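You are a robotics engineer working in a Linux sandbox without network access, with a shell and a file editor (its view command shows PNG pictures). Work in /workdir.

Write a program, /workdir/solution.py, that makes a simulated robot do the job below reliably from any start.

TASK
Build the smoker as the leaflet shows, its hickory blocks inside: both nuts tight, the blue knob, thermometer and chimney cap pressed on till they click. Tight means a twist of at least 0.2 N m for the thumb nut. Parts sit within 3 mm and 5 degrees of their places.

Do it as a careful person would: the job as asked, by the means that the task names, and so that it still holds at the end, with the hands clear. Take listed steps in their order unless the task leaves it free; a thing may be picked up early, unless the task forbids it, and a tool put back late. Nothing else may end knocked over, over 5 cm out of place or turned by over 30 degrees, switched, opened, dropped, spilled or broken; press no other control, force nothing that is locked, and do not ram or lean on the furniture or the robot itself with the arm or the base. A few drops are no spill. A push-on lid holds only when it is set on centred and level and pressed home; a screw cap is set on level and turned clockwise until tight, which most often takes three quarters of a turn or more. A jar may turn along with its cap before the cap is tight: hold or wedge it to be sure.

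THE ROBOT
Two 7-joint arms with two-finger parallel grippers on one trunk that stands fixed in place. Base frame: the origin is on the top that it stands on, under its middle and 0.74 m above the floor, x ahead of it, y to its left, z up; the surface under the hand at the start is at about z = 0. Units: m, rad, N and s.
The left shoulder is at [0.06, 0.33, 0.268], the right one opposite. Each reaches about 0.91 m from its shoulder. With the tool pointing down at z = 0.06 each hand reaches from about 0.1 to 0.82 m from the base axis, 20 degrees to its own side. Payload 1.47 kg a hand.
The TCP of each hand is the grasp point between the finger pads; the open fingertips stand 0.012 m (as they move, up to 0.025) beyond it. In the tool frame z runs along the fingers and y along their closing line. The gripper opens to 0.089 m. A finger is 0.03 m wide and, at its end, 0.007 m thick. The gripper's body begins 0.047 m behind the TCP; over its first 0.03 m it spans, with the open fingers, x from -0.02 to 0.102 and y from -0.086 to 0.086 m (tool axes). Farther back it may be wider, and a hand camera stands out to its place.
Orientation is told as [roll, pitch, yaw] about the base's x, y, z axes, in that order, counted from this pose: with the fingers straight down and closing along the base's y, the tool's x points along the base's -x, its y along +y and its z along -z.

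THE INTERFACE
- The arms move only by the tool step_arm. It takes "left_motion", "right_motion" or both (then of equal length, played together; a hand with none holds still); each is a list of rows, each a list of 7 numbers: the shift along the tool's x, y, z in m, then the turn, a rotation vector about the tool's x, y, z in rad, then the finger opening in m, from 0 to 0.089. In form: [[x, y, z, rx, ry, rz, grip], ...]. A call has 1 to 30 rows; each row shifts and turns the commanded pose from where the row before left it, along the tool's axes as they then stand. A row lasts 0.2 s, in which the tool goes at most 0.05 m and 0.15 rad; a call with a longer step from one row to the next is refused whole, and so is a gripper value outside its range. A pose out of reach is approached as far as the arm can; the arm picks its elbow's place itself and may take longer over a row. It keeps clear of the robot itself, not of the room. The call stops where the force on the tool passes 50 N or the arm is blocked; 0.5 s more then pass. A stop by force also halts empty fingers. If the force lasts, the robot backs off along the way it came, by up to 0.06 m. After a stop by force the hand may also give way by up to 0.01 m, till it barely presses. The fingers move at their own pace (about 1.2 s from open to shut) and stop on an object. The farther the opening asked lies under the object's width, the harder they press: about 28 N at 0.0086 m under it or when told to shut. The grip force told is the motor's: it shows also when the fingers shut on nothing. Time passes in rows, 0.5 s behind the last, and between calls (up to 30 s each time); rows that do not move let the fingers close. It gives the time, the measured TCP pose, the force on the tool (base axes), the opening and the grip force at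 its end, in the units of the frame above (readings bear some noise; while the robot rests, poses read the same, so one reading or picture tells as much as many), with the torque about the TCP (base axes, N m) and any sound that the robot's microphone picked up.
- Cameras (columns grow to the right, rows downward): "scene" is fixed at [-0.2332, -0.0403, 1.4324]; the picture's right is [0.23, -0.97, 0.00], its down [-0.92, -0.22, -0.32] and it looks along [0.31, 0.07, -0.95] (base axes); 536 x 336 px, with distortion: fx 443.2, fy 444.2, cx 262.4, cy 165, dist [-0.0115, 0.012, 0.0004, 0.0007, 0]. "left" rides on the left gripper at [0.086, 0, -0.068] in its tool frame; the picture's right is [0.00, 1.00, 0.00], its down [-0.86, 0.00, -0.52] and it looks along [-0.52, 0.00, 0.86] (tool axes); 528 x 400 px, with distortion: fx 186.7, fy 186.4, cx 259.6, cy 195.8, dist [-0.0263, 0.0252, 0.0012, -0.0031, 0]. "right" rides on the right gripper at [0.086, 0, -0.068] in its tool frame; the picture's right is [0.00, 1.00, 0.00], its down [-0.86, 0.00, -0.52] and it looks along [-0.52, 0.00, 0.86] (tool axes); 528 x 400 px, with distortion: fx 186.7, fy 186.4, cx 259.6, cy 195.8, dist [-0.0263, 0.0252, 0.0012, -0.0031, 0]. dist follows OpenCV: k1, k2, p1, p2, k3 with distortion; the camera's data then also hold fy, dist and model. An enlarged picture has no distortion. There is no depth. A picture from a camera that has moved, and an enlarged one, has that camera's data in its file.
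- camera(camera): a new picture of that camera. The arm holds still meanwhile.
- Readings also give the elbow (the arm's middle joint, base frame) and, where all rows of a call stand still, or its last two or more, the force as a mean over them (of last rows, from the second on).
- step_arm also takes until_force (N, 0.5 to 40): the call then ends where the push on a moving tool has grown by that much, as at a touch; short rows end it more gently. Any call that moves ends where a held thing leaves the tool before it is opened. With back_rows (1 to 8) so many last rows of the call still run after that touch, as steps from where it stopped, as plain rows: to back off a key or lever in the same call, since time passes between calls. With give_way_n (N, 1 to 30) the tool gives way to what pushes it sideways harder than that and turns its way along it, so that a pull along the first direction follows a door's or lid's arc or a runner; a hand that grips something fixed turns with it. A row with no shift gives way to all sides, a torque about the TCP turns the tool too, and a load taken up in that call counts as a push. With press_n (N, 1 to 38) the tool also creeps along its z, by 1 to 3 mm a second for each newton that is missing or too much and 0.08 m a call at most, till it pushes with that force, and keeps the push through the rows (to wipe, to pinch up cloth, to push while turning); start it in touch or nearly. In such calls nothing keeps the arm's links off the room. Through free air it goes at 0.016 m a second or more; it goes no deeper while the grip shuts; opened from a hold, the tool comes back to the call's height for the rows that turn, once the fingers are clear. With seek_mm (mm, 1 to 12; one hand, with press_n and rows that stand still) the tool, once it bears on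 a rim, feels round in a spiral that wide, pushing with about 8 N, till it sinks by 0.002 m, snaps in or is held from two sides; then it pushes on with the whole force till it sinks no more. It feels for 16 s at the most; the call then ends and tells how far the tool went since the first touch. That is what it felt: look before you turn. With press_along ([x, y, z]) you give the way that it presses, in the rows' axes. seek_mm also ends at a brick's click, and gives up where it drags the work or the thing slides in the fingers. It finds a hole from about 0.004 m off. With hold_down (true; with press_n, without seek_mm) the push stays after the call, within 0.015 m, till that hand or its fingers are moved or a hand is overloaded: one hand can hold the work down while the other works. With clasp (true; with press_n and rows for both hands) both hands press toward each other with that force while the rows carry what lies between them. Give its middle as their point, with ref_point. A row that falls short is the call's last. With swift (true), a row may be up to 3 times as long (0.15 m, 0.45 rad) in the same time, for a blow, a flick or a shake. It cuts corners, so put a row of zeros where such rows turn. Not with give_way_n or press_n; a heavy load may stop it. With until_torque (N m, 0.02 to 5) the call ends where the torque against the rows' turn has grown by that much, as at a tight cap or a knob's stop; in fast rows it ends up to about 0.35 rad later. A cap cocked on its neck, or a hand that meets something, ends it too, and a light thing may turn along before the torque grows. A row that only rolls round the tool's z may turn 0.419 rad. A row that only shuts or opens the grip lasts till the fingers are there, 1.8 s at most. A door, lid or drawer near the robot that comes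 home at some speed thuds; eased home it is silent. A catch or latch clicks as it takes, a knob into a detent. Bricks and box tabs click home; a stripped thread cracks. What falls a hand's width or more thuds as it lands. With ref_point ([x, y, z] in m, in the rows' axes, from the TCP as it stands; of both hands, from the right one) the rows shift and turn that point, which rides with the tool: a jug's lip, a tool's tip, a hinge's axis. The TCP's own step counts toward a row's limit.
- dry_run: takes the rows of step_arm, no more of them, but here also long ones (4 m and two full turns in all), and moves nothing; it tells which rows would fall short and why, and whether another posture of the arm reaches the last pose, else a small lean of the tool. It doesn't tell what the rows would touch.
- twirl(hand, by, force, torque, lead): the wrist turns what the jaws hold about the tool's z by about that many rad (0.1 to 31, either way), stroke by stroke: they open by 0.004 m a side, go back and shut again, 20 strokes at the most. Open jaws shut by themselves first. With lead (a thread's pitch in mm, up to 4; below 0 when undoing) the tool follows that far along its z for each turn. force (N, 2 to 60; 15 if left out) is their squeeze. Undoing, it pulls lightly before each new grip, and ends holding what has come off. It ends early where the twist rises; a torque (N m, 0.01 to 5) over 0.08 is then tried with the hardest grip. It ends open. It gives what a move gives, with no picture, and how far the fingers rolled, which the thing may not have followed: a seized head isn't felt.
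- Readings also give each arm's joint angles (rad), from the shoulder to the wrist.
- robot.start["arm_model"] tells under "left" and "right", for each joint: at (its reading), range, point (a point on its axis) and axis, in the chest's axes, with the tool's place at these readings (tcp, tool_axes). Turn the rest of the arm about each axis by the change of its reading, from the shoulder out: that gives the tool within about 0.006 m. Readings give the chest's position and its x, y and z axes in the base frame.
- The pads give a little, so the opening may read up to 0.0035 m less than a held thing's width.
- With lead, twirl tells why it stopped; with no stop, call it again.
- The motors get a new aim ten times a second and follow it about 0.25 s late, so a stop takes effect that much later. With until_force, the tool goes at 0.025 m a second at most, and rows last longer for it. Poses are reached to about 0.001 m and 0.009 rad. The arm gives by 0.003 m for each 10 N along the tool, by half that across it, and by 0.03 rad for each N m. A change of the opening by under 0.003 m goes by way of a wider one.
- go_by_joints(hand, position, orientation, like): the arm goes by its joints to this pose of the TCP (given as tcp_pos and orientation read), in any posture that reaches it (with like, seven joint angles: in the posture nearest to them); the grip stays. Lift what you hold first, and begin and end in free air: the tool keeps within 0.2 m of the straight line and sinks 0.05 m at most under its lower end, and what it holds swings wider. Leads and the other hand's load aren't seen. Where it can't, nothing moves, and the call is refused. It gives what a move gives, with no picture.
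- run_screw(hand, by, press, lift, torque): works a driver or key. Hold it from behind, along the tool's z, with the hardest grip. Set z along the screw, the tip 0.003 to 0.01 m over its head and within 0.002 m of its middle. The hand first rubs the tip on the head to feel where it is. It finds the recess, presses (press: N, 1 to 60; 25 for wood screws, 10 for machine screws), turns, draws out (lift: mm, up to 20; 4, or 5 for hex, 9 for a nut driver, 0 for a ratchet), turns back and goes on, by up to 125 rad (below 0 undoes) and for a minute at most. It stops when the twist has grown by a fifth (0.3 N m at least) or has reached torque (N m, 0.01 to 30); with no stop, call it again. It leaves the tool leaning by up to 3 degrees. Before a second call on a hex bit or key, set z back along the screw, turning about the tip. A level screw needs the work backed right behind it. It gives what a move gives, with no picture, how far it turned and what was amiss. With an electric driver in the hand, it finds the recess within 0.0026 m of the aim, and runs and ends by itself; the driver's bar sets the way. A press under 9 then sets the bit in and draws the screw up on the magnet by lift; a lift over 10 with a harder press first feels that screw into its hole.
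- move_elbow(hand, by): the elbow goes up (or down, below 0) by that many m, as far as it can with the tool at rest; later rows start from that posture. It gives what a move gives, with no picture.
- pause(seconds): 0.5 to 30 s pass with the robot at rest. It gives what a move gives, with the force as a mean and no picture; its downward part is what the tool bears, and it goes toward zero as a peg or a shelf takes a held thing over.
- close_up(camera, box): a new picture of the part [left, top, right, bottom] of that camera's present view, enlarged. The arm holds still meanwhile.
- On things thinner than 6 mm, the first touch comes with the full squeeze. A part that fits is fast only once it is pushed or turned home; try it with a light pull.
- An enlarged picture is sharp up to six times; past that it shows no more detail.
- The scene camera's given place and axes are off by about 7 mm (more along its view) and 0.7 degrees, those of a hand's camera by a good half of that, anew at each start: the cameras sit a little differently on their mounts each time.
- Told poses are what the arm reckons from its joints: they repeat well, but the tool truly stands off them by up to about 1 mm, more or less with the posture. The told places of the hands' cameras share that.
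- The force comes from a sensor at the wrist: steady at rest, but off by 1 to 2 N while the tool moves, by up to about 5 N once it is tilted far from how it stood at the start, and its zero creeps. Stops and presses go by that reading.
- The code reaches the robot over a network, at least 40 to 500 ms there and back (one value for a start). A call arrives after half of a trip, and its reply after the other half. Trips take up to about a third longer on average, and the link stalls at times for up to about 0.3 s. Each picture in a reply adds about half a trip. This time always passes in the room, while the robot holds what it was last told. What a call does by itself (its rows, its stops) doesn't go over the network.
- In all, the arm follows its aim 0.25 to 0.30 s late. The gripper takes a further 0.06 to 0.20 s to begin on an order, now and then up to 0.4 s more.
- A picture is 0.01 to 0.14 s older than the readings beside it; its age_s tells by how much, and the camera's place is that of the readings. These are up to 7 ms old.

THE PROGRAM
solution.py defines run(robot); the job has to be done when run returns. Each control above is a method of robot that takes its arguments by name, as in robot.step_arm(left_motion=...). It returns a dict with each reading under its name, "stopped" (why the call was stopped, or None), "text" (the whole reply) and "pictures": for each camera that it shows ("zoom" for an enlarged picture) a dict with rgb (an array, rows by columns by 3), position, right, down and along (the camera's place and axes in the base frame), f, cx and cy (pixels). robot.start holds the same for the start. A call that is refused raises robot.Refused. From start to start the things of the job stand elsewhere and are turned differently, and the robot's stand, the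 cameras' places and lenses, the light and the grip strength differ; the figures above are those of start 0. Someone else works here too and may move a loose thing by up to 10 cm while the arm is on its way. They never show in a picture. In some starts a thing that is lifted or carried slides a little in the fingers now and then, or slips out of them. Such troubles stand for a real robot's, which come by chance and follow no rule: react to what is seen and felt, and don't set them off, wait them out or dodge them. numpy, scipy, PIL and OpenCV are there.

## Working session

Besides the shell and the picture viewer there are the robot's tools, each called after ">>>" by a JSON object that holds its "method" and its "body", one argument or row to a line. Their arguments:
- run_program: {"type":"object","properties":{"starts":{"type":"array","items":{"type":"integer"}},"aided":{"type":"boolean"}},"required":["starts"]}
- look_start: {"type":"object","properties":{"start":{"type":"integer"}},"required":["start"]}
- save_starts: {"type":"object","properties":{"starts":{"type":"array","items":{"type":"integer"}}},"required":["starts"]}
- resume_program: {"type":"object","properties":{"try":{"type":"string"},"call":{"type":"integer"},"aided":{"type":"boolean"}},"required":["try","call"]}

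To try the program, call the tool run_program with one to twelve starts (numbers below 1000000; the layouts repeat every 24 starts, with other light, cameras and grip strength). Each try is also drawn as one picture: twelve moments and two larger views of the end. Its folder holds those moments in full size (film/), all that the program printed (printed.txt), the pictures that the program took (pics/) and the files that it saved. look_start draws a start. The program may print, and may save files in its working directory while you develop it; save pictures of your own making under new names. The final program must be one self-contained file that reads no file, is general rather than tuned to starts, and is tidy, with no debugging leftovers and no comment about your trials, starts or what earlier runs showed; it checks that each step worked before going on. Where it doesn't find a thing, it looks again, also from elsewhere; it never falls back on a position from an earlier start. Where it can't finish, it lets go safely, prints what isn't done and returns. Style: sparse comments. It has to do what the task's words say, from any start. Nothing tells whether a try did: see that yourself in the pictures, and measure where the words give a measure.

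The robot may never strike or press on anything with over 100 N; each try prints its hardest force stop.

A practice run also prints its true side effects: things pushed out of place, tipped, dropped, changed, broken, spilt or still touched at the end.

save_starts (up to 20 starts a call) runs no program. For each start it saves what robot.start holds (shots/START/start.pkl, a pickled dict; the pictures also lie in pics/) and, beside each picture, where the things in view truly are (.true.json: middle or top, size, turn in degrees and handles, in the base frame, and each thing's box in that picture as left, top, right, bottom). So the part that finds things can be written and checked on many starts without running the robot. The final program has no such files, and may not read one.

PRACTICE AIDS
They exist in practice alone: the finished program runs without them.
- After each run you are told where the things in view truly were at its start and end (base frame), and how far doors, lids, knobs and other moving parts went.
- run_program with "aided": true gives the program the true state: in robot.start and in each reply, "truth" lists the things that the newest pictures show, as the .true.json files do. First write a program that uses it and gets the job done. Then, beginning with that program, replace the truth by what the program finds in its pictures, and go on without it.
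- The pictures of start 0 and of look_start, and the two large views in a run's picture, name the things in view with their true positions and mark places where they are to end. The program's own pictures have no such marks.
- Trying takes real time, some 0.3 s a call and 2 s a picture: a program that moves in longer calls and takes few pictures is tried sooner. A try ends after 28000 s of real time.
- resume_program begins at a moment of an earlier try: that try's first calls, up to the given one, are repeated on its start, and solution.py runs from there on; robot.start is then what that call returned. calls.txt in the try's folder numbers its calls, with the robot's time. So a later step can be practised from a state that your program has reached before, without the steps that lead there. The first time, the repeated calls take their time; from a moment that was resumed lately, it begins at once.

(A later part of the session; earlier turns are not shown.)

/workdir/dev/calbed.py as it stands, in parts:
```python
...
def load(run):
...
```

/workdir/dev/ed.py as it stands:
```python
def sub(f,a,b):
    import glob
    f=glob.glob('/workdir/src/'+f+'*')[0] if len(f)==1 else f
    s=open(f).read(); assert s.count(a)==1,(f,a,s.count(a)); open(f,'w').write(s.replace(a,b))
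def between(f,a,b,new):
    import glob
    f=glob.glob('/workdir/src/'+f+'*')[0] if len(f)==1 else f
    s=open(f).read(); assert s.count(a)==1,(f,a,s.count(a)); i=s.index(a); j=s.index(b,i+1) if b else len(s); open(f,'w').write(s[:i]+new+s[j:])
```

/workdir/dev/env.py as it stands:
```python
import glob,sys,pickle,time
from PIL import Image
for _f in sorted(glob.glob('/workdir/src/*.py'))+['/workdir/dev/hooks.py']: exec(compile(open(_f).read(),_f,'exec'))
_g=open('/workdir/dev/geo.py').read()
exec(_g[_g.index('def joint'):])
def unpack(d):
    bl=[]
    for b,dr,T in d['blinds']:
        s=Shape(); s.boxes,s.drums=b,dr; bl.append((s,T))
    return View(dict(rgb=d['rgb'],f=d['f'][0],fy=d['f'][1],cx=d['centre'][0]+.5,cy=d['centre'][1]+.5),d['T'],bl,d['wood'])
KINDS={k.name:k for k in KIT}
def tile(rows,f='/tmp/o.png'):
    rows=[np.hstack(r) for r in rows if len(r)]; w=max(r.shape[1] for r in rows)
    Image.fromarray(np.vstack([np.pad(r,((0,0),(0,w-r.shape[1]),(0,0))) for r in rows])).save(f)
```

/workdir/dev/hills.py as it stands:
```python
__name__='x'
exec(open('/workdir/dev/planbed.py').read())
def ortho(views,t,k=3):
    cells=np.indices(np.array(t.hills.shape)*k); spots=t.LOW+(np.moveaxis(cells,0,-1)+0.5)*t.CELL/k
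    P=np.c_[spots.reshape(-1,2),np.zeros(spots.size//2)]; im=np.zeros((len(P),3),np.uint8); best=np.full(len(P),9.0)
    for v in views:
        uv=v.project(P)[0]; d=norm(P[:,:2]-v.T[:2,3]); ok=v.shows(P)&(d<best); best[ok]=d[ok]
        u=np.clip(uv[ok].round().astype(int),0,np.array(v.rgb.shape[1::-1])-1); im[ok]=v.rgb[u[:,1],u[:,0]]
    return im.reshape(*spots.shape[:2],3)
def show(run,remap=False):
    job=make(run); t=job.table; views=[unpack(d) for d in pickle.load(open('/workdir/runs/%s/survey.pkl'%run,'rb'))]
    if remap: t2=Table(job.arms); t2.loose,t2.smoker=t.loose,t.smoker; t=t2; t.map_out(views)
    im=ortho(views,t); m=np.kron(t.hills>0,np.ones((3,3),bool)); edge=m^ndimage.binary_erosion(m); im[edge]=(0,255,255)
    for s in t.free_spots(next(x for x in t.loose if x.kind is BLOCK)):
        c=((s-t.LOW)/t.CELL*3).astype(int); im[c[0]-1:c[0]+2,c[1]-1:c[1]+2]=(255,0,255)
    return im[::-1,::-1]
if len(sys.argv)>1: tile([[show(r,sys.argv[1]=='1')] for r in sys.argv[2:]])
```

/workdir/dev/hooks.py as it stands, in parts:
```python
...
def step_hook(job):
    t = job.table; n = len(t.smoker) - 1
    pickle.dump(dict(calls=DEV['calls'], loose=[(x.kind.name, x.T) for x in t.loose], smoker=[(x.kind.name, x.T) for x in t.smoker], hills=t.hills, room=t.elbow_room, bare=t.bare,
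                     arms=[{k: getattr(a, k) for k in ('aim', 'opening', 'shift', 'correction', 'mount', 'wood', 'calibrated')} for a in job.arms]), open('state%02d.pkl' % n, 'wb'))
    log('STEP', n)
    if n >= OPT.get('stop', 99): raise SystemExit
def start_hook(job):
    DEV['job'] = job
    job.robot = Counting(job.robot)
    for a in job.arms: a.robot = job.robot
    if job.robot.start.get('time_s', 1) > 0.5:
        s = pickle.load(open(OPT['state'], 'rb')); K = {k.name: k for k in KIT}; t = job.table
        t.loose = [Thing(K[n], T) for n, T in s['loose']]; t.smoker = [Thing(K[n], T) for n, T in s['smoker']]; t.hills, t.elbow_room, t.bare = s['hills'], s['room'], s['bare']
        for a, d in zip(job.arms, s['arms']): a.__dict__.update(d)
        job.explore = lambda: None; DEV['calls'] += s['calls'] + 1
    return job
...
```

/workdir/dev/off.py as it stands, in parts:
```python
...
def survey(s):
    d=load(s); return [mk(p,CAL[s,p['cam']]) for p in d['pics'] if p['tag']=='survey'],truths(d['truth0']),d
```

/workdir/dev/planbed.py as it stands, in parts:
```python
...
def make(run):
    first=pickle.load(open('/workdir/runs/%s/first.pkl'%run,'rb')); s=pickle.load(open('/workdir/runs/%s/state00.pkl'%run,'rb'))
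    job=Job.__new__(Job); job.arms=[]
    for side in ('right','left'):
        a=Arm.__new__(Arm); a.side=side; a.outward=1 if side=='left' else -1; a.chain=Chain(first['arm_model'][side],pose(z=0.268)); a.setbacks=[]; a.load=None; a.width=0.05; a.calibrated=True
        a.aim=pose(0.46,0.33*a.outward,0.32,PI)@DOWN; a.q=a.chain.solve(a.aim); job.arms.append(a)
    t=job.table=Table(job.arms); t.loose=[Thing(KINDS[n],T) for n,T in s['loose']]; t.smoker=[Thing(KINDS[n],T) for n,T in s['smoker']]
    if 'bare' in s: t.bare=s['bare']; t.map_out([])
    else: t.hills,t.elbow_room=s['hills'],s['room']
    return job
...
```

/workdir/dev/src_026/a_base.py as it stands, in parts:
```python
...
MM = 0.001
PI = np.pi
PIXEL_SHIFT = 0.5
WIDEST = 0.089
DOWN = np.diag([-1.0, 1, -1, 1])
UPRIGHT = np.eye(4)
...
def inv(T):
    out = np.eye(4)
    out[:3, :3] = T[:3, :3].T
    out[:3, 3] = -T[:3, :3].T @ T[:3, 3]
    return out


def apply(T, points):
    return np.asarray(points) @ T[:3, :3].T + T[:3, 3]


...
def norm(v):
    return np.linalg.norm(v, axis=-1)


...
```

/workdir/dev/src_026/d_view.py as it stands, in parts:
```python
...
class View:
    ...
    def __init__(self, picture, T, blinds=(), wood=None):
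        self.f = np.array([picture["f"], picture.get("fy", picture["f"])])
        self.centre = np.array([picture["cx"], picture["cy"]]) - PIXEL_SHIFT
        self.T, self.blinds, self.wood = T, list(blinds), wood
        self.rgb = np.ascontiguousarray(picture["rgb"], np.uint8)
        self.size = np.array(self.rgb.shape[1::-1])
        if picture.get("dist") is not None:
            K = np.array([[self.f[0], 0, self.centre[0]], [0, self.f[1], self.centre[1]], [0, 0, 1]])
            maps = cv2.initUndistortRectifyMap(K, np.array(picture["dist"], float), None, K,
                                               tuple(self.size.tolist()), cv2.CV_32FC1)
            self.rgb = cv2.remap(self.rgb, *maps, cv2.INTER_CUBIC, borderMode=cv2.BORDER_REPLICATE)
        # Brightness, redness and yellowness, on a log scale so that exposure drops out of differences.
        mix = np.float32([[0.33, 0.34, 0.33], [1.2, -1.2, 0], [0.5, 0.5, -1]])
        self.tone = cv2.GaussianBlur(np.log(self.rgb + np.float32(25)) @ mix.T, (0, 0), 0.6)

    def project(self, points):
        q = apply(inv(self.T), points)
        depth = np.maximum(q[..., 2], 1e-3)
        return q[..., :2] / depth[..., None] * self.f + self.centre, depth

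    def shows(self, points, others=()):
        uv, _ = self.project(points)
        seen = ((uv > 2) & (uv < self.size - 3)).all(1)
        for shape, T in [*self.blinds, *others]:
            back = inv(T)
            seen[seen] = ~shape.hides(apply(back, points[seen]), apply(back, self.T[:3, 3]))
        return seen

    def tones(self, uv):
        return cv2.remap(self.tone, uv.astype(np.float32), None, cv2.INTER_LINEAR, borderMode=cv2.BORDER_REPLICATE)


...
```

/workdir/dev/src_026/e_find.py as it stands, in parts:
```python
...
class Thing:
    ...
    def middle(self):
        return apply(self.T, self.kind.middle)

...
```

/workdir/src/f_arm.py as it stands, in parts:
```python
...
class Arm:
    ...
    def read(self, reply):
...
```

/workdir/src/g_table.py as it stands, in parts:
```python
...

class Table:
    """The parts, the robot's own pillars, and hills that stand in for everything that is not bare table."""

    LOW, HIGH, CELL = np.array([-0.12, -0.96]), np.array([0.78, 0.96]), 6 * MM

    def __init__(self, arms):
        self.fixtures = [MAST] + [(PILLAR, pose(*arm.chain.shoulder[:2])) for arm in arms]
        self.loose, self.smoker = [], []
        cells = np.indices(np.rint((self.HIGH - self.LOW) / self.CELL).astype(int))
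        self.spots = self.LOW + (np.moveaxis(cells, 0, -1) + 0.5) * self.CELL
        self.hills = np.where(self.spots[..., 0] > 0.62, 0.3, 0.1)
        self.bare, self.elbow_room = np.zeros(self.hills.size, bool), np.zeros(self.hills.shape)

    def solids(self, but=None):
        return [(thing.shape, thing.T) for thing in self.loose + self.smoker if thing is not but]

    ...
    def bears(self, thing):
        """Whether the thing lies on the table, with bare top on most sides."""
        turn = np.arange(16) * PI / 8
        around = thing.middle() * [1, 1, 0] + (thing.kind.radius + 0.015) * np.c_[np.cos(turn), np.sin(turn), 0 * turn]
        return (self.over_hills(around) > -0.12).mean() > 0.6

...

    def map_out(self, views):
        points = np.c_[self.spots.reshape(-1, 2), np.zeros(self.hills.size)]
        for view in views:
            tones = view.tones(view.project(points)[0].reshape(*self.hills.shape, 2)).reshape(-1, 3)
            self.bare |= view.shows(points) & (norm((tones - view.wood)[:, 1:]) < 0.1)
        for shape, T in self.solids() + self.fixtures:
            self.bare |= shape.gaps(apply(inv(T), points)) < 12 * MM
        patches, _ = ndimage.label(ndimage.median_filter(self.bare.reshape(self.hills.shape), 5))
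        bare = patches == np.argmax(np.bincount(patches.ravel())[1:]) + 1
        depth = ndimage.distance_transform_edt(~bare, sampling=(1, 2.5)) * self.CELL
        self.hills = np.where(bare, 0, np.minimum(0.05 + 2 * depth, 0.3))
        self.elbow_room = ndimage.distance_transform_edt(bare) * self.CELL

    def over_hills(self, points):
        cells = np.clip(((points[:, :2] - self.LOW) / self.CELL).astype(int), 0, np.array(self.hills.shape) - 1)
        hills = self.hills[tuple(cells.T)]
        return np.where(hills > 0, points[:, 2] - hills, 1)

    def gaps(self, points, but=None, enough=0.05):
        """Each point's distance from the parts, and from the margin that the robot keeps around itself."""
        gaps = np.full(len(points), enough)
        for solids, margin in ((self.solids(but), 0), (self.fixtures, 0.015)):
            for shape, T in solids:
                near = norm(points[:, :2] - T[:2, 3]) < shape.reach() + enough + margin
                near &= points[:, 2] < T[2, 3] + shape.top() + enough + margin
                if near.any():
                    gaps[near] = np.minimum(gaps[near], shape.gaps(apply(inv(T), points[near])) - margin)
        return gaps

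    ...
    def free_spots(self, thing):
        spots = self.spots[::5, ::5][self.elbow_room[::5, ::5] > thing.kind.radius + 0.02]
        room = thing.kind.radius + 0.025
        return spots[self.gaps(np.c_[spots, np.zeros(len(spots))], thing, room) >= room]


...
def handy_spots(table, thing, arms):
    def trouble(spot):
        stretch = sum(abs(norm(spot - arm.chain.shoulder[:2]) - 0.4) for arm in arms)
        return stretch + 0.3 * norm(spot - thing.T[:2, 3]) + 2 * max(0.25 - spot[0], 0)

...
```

View /tmp/o.png

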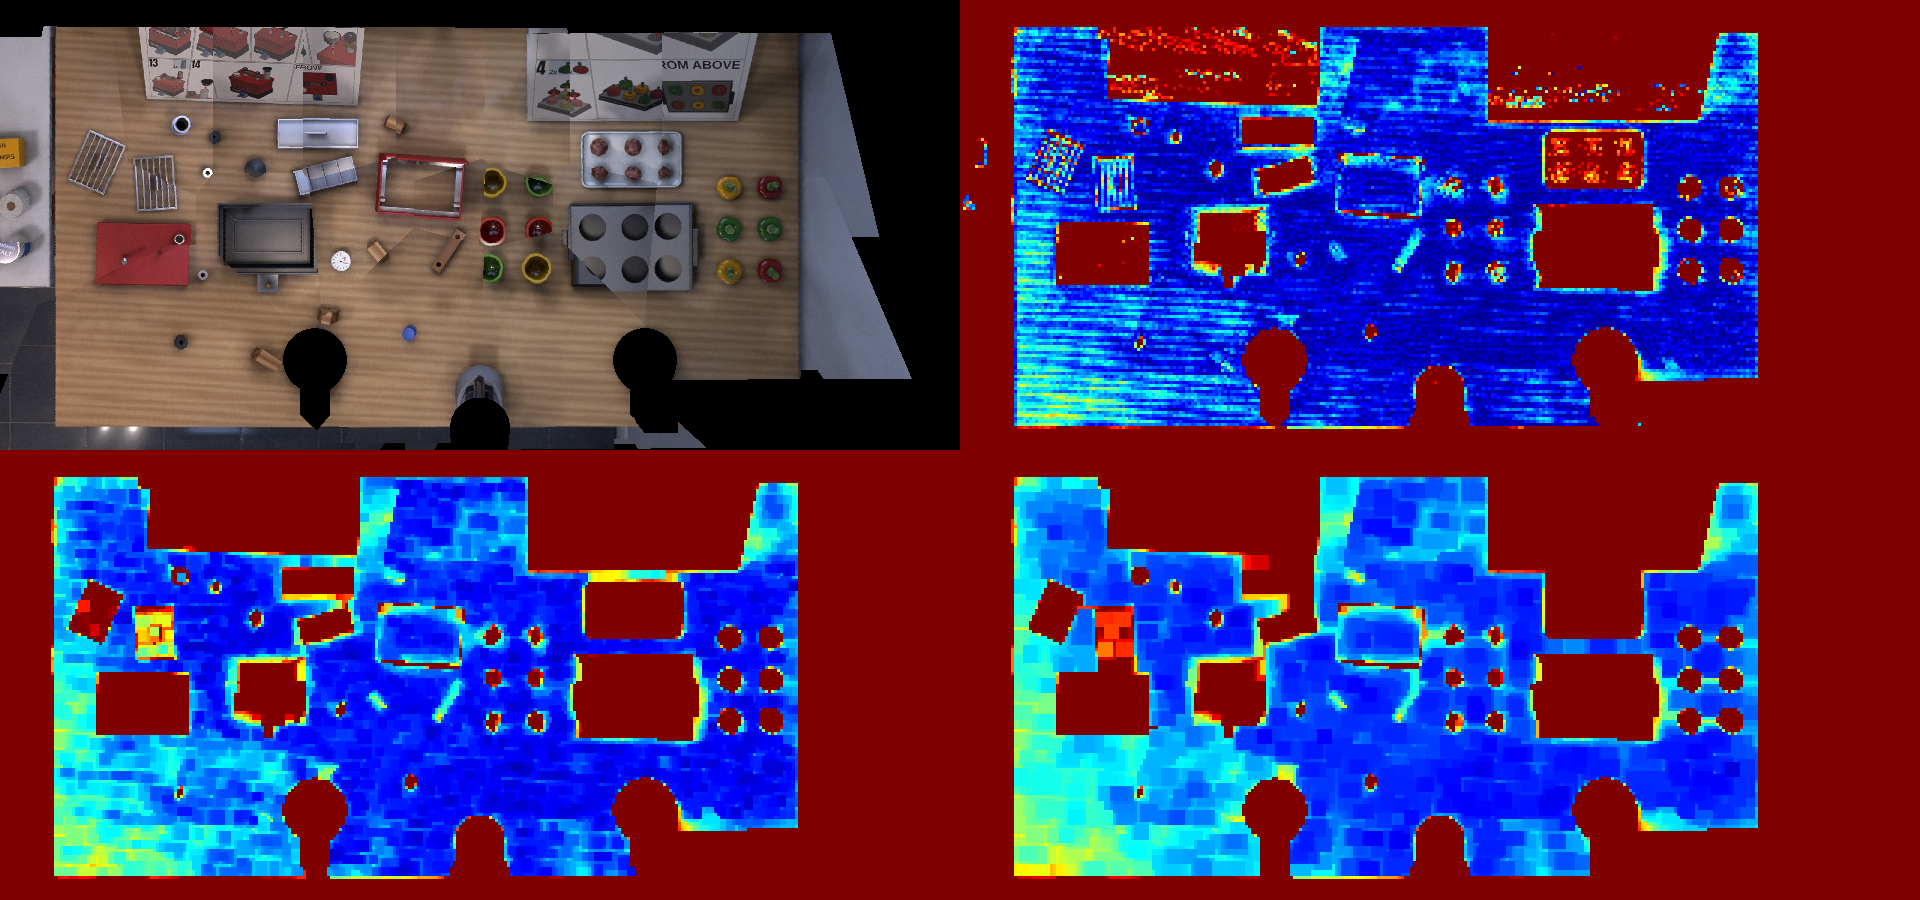

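```bash
cd /workdir && cat > /tmp/e.py <<'EOF'
exec(open('dev/ed.py').read())
between('g','    def map_out(','    def over_hills(','''    def map_out(self, views):
        points, size = np.c_[self.spots.reshape(-1, 2), np.zeros(self.hills.size)], self.hills.shape
        for view in views:
            wooden = norm((view.tones(view.project(points)[0].reshape(*size, 2)) - view.wood)[..., 1:]) < 0.14
            self.bare |= ndimage.binary_opening(wooden & view.shows(points).reshape(size), np.ones((3, 3)))
        for shape, T in self.solids() + self.fixtures:
            self.bare |= shape.gaps(apply(inv(T), points)).reshape(size) < 15 * MM
        patches, _ = ndimage.label(ndimage.median_filter(self.bare, 3))
        top = patches == np.argmax(np.bincount(patches.ravel())[1:]) + 1
        self.elbow_room = ndimage.distance_transform_edt(top) * self.CELL - OVERHANG
        depth = ndimage.distance_transform_edt(self.elbow_room < 0, sampling=(1, 2.5)) * self.CELL
        self.hills = np.where(depth > 0, np.clip(0.03 + 2 * depth, 0.06, 0.3), 0)

''')
sub('g','np.zeros(self.hills.size, bool), np.zeros','np.zeros(self.hills.shape, bool), np.zeros')
sub('g','''
class Table:''','''
OVERHANG = 0.015


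class Table:''')
sub('g','self.elbow_room[::5, ::5] > thing.kind.radius + 0.02]','self.elbow_room[::5, ::5] > thing.kind.radius + 0.04]')
sub('g','''        return stretch + 0.3 * norm(spot - thing.T[:2, 3]) + 2 * max(0.25 - spot[0], 0)''','''        astray = max(0.25 - spot[0], 0) + max(abs(spot[1] - table.smoker[0].T[1, 3]) - 0.3, 0)
        return stretch + 0.3 * norm(spot - thing.T[:2, 3]) + 2 * astray''')
EOF
python3 /tmp/e.py; sed -i "s/t.bare=s\['bare'\]; t.map_out(\[\])/t.map_out([unpack(d) for d in pickle.load(open('\/workdir\/runs\/%s\/survey.pkl'%run,'rb'))])/; s/if 'bare' in s:/if 1:/" dev/planbed.py; sed -i "s/t.hills, t.elbow_room, t.bare = s\['hills'\], s\['room'\], s\['bare'\]/t.bare = s['bare'].reshape(t.hills.shape); t.map_out([])/" dev/hooks.py
cat > /tmp/t.py <<'EOF'
import sys; A=sys.argv[2:]; F=sys.argv[1]; sys.argv=sys.argv[:1]
exec(open('/workdir/dev/hills.py').read())
ims=[]
for r in A:
    im=np.ascontiguousarray(show(r)); cv2.putText(im,str(int(r.split('start')[1])%24),(5,20),0,0.7,(255,255,0),2); ims.append(cv2.resize(im,None,fx=0.68,fy=0.68,interpolation=cv2.INTER_AREA))
tile([ims[k:k+3] for k in range(0,len(ims),3)],F)
EOF
R=$(cat dev/all24); python3 /tmp/t.py /tmp/a.png $(echo $R | cut -d' ' -f1-12) & python3 /tmp/t.py /tmp/b.png $(echo $R | cut -d' ' -f13-24); wait
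```

```text
(no output)
```

View /tmp/a.png

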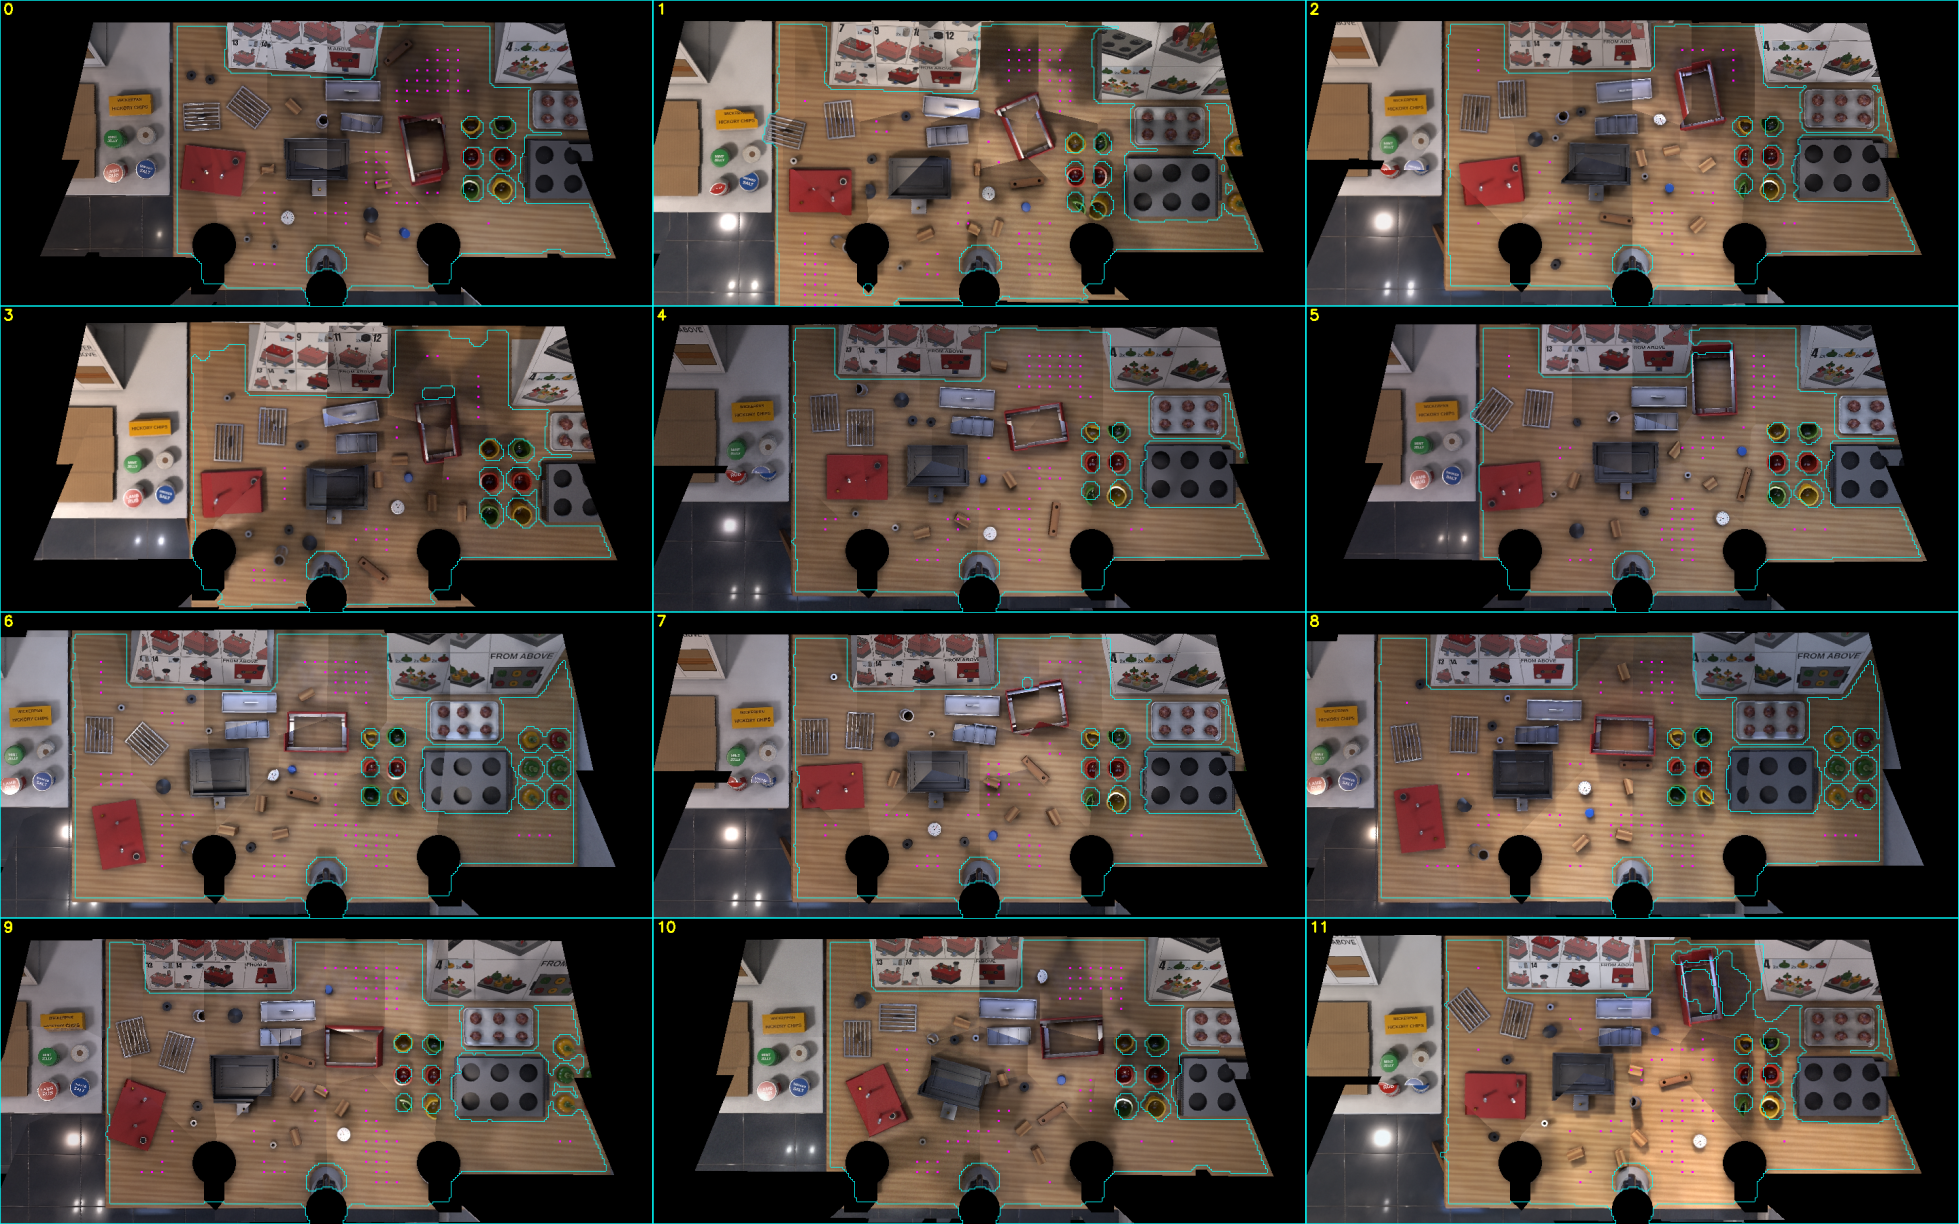

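View /tmp/b.png

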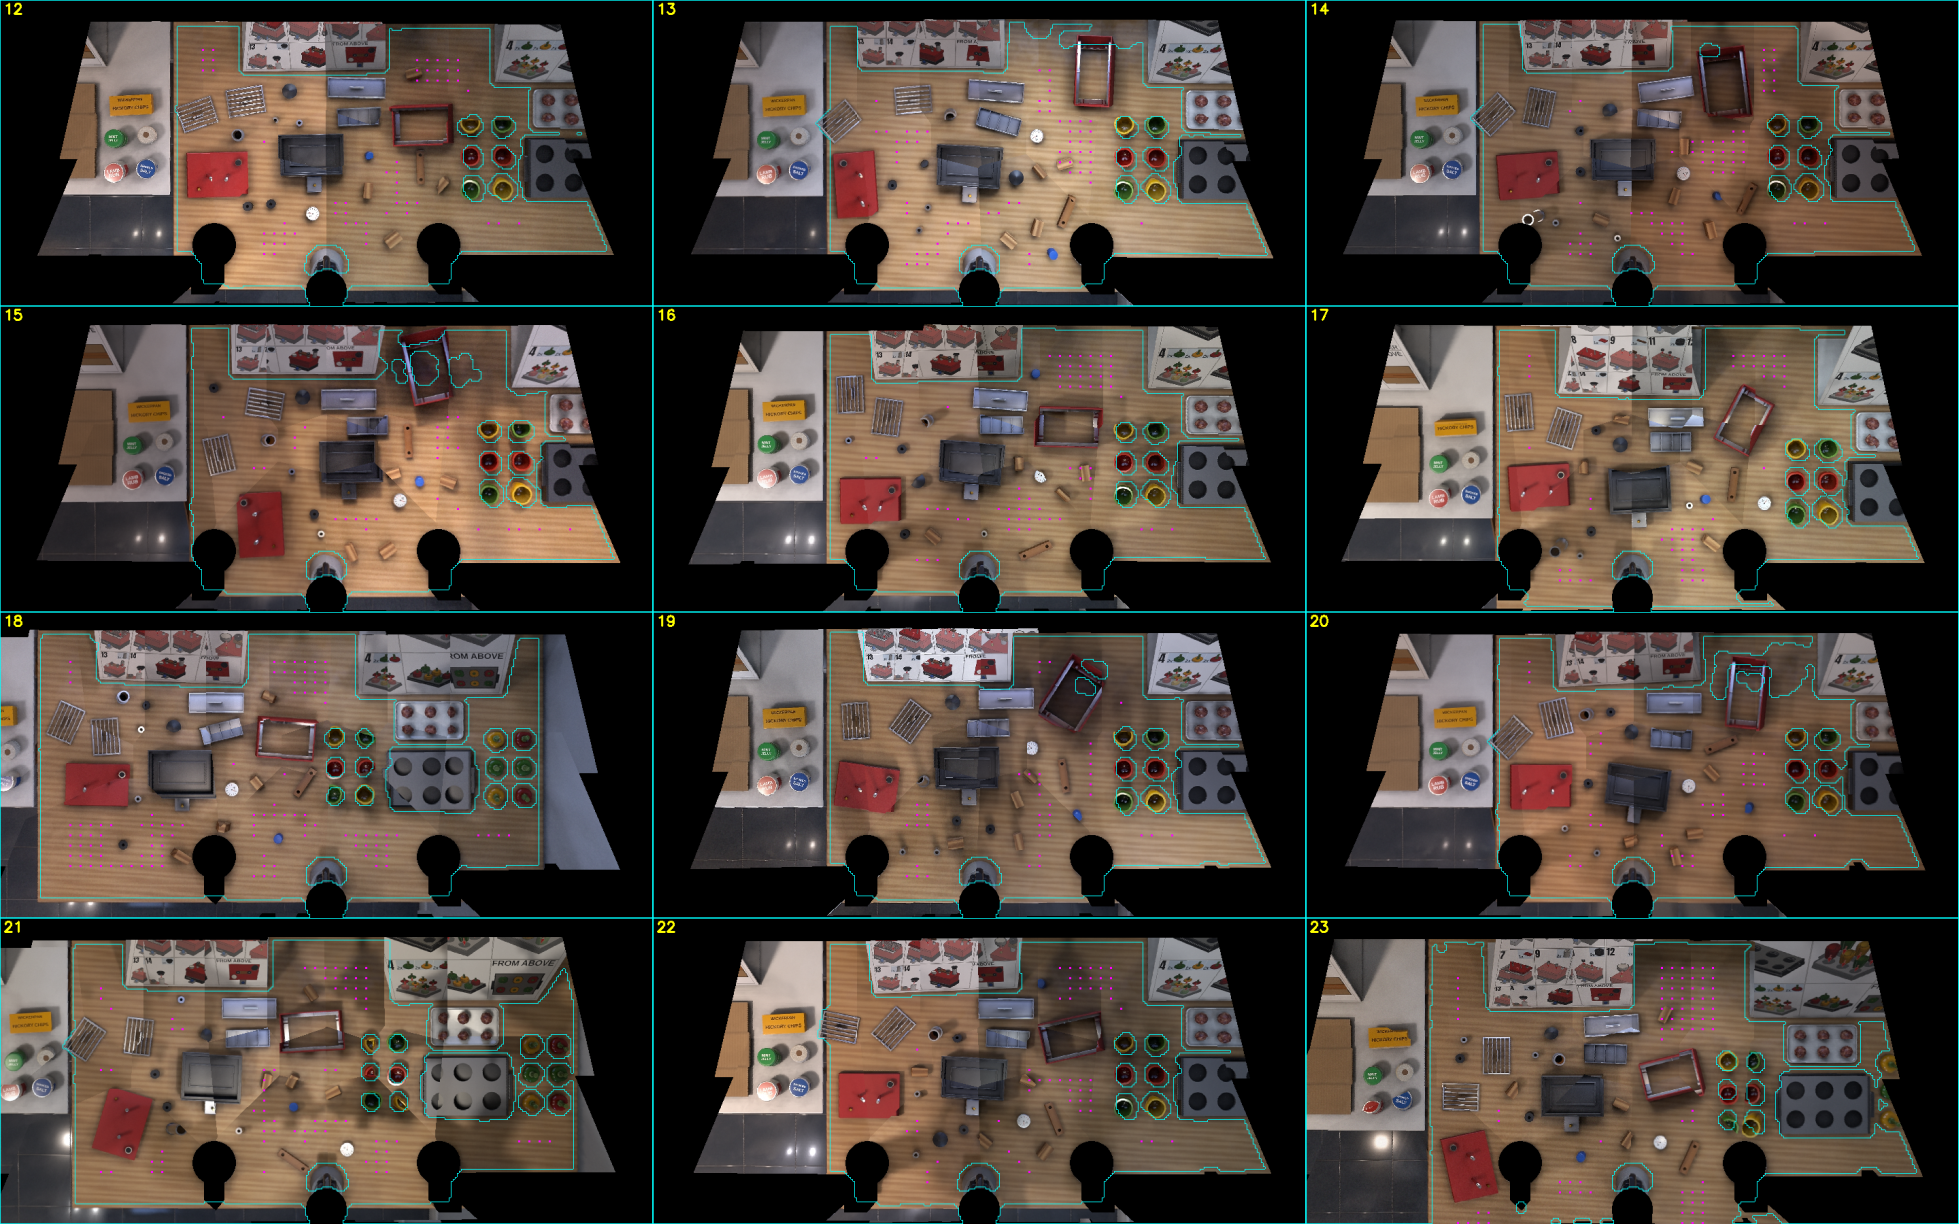

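```bash
cd /workdir && cat > /tmp/e.py <<'EOF'
exec(open('dev/ed.py').read())
sub('g','''            wooden = norm((view.tones(view.project(points)[0].reshape(*size, 2)) - view.wood)[..., 1:]) < 0.14
            self.bare |= ndimage.binary_opening(wooden & view.shows(points).reshape(size), np.ones((3, 3)))
''','''            wooden = view.wooden(points.reshape(*size, 3)) & view.shows(points).reshape(size)
            self.bare |= ndimage.binary_opening(wooden, np.ones((3, 3)))
''')
sub('d','''borderMode=cv2.BORDER_REPLICATE)


class Traces''','''borderMode=cv2.BORDER_REPLICATE)

    def wooden(self, points):
        """Which points have the hue of the table, which fades in the shade."""
        tones = self.tones(self.project(points)[0])
        fading = (1 - DARK / np.exp(tones[..., :1])) / (1 - DARK / np.exp(self.wood[0]))
        return norm(tones[..., 1:] - self.wood[1:] * fading) < 0.14


class Traces''')
sub('d','np.float32(25)','np.float32(DARK)')
sub('a','PIXEL_SHIFT = 0.5\n','PIXEL_SHIFT = 0.5\nDARK = 25\n')
between('d','''        if picture.get("dist") is not None:''','        # Brightness','')
EOF
grep -n '"dist"\|dist=' -r src dev/env.py dev/hooks.py; python3 - <<'EOF'
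import json,glob
f=sorted(glob.glob('/workdir/runs/028_start114/pics/*.json')); print(f[:3]); print(open(f[-1]).read()[:600]) if f else 0
EOF
python3 /tmp/e.py; python3 /tmp/t.py /tmp/a.png 023_start99 026_start79 026_start83 026_start85 019_start62 026_start87 021_start67 021_start68 023_start93
```

```text
src/d_view.py:13:        if picture.get("dist") is not None:
src/d_view.py:15:            maps = cv2.initUndistortRectifyMap(K, np.array(picture["dist"], float), None, K,
['/workdir/runs/028_start114/pics/117_zoom.json', '/workdir/runs/028_start114/pics/121_zoom.json', '/workdir/runs/028_start114/pics/128_zoom.json']
{"position": [0.3112, 0.4503, 0.2102], "right": [1.0, -0.0064, -0.0023], "down": [-0.0051, -0.9342, 0.3567], "along": [-0.0043, -0.3566, -0.9342], "f": 1090.5, "cx": 290.1, "cy": 216.1, "age_s": 0.022}
```

View /tmp/a.png

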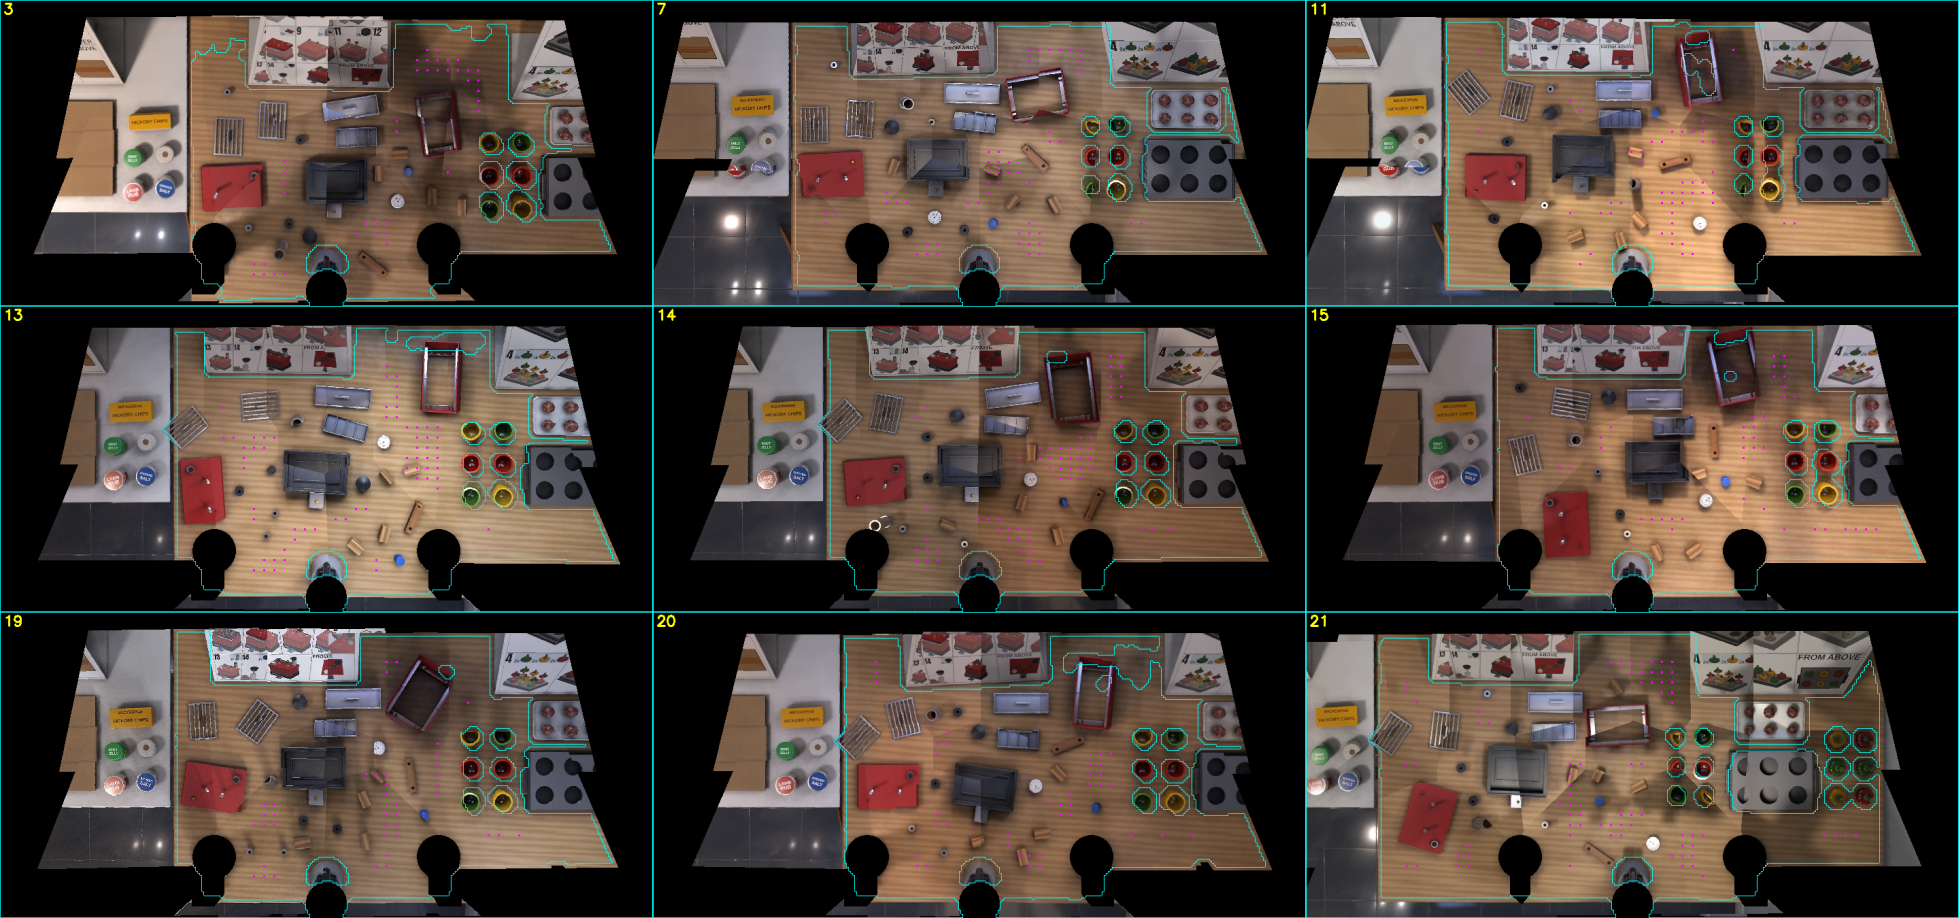

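```bash
cd /workdir && ls dev/*.py; ls runs/*/survey.pkl | wc -l; cat > /tmp/e.py <<'EOF'
exec(open('dev/ed.py').read())
sub('g','''        return (self.over_hills(around) > -0.12).mean() > 0.6''','''        return (self.inland[self.cells(around)] > -0.025).mean() > 0.6''')
between('g','''        self.elbow_room = ndimage''','''    def gaps(''','''        self.inland = (ndimage.distance_transform_edt(top) - ndimage.distance_transform_edt(~top)) * self.CELL
        depth = ndimage.distance_transform_edt(self.inland < OVERHANG, sampling=(1, 2.5)) * self.CELL
        self.hills = np.where(depth > 0, np.clip(0.02 + 2 * depth, 0.06, 0.3), 0)

    def cells(self, points):
        cells = ((points[:, :2] - self.LOW) / self.CELL).astype(int)
        return tuple(np.clip(cells, 0, np.array(self.hills.shape) - 1).T)

    def over_hills(self, points):
        hills = self.hills[self.cells(points)]
        return np.where(hills > 0, points[:, 2] - hills, 1)

''')
sub('g','self.bare, self.elbow_room =','self.bare, self.inland =')
sub('g','self.elbow_room[::5, ::5] > thing.kind.radius + 0.04]','self.inland[::5, ::5] > thing.kind.radius + 0.05]')
sub('g','''            self.bare |= shape.gaps(apply(inv(T), points)).reshape(size) < 15 * MM''','''            self.bare |= ndimage.binary_fill_holes(shape.gaps(apply(inv(T), points)).reshape(size) < 15 * MM)''')
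sub('dev/hooks.py','room=t.elbow_room, ','')
EOF
python3 /tmp/e.py; cat > dev/bears.py <<'EOF'
__name__='x'
exec(open('/workdir/dev/planbed.py').read())
for f in sorted(glob.glob('/workdir/runs/*/survey.pkl')):
    run=f.split('/')[-2]
    try: job=make(run)
    except Exception as e: continue
    views=[unpack(d) for d in pickle.load(open(f,'rb'))]
    t=Table(job.arms); t.map_out(views); out=[]
    for thing in job.table.loose+job.table.smoker:
        turn = np.arange(16) * PI / 8
        around = thing.middle() * [1, 1, 0] + (thing.kind.radius + 0.015) * np.c_[np.cos(turn), np.sin(turn), 0 * turn]
        out.append((round(np.sort(t.inland[t.cells(around)])[6]/MM),thing.kind.name))
    print(run,sorted(out)[:3],flush=True)
EOF
python3 dev/bears.py
```

```text
dev/calbed.py
dev/ed.py
dev/env.py
dev/findbed.py
dev/geo.py
dev/hills.py
dev/hooks.py
dev/lib0.py
dev/lib1.py
dev/loadbed.py
dev/off.py
dev/pan.py
dev/pan2.py
dev/pan3.py
dev/planbed.py
dev/probe.py
dev/probe2.py
dev/refit.py
dev/sh.py
dev/sheet.py
dev/smokerbed.py
dev/sum.py
dev/tomo.py
dev/undef.py
dev/why.py
51
012_start0 [(-6, 'drip pan'), (18, 'grate'), (18, 'knob')]
014_start0 [(-6, 'drip pan'), (18, 'grate'), (18, 'knob')]
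016_start0 [(-6, 'drip pan'), (18, 'grate'), (19, 'knob')]
016_start2 [(-6, 'drip pan'), (18, 'wood pan'), (19, 'knob')]
016_start5 [(-6, 'drip pan'), (13, 'body'), (17, 'grate')]
017_start2 [(-6, 'drip pan'), (18, 'knob'), (18, 'wood pan')]
017_start5 [(-6, 'drip pan'), (12, 'grate'), (13, 'body')]
018_start48 [(-6, 'drip pan'), (17, 'knob'), (18, 'grate')]
018_start49 [(6, 'drip pan'), (6, 'grate'), (13, 'spacer')]
018_start51 [(-6, 'drip pan'), (18, 'knob'), (24, 'lid')]
018_start52 [(-6, 'drip pan'), (18, 'knob'), (18, 'wood pan')]
018_start53 [(-6, 'drip pan'), (6, 'grate'), (13, 'body')]
018_start54 [(-6, 'drip pan'), (13, 'wood pan'), (18, 'knob')]
019_start55 [(-264, 'block'), (-8, 'drip pan'), (12, 'wood pan')]
019_start56 [(8, 'drip pan'), (12, 'wood pan'), (17, 'knob')]
019_start57 [(12, 'drip pan'), (17, 'knob'), (24, 'pipe')]
019_start58 [(12, 'drip pan'), (19, 'grate'), (19, 'knob')]
019_start59 [(-280, 'block'), (-6, 'drip pan'), (6, 'wood pan')]
019_start60 [(-17, 'drip pan'), (17, 'knob'), (18, 'grate')]
019_start61 [(12, 'grate'), (17, 'drip pan'), (17, 'knob')]
019_start62 [(12, 'drip pan'), (12, 'grate'), (19, 'body')]
019_start63 [(-240, 'block'), (6, 'drip pan'), (18, 'knob')]
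019_start64 [(-6, 'drip pan'), (12, 'wood pan'), (17, 'knob')]
021_start65 [(6, 'drip pan'), (17, 'knob'), (17, 'wood pan')]
021_start66 [(-12, 'drip pan'), (19, 'knob'), (19, 'pipe')]
021_start67 [(18, 'drip pan'), (18, 'wood pan'), (19, 'knob')]
021_start68 [(-6, 'drip pan'), (6, 'grate'), (17, 'pipe')]
021_start69 [(-6, 'drip pan'), (18, 'wood pan'), (19, 'knob')]
021_start70 [(6, 'drip pan'), (13, 'knob'), (18, 'grate')]
021_start71 [(6, 'drip pan'), (17, 'knob'), (22, 'lid')]
021_start72 [(-6, 'drip pan'), (19, 'grate'), (19, 'knob')]
021_start73 [(6, 'drip pan'), (6, 'grate'), (12, 'wood pan')]
021_start74 [(-6, 'drip pan'), (17, 'knob'), (18, 'wood pan')]
021_start75 [(-6, 'drip pan'), (17, 'knob'), (17, 'wood pan')]
021_start76 [(-6, 'drip pan'), (12, 'wood pan'), (19, 'knob')]
023_start100 [(-6, 'drip pan'), (18, 'knob'), (18, 'wood pan')]
023_start78 [(-6, 'drip pan'), (12, 'wood pan'), (18, 'knob')]
023_start89 [(6, 'drip pan'), (17, 'knob'), (18, 'wood pan')]
023_start90 [(-31, 'grate'), (-12, 'drip pan'), (12, 'spacer')]
023_start93 [(-6, 'drip pan'), (18, 'grate'), (18, 'wood pan')]
023_start95 [(6, 'drip pan'), (17, 'knob'), (18, 'wood pan')]
023_start97 [(6, 'drip pan'), (6, 'grate'), (12, 'wood pan')]
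023_start99 [(-6, 'drip pan'), (17, 'wood pan'), (18, 'knob')]
026_start102 [(6, 'drip pan'), (12, 'wood pan'), (17, 'knob')]
026_start114 [(-6, 'drip pan'), (17, 'knob'), (22, 'spacer')]
026_start79 [(-8, 'drip pan'), (12, 'grate'), (18, 'knob')]
026_start83 [(-6, 'drip pan'), (6, 'wood pan'), (18, 'knob')]
026_start85 [(12, 'grate'), (17, 'drip pan'), (17, 'knob')]
026_start87 [(-6, 'drip pan'), (17, 'knob'), (18, 'wood pan')]
026_start88 [(-6, 'drip pan'), (12, 'grate'), (12, 'wood pan')]
026_start98 [(-6, 'drip pan'), (17, 'knob'), (18, 'wood pan')]
```

```bash
cd /workdir && cat > /tmp/t2.py <<'EOF'
import sys; A=sys.argv[1:]; sys.argv=sys.argv[:1]
exec(open('/workdir/dev/hills.py').read())
rows=[]
for run in A:
    job=make(run); t=job.table; views=[unpack(d) for d in pickle.load(open('/workdir/runs/%s/survey.pkl'%run,'rb'))]
    P=np.c_[t.spots.reshape(-1,2),np.zeros(t.hills.size)]
    D=[]
    for v in views:
        tones=v.tones(v.project(P)[0].reshape(*t.hills.shape,2)); fading = (1 - DARK / np.exp(tones[..., :1])) / (1 - DARK / np.exp(v.wood[0])); s=v.shows(P).reshape(t.hills.shape)
        D.append(np.where(s,norm(tones[...,1:]-v.wood[1:]*fading),1))
    print([v.wood for v in (views[0],views[-1])])
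    up=lambda m: np.kron(np.clip(m*255,0,255).astype(np.uint8),np.ones((3,3),np.uint8))[::-1,::-1]
    col=lambda m: cv2.applyColorMap(up(m),cv2.COLORMAP_JET)[...,::-1]
    closed=np.array([ndimage.grey_closing(d,3) for d in D]).min(0)
    rows.append([show(run),col(closed/0.3)])
tile(rows)
EOF
python3 /tmp/t2.py 023_start90 023_start99
```

```text
[array([4.6 , 0.3 , 0.39], dtype=float32), array([4.73, 0.3 , 0.38], dtype=float32)]
[array([4.65, 0.27, 0.32], dtype=float32), array([4.86, 0.26, 0.32], dtype=float32)]
```

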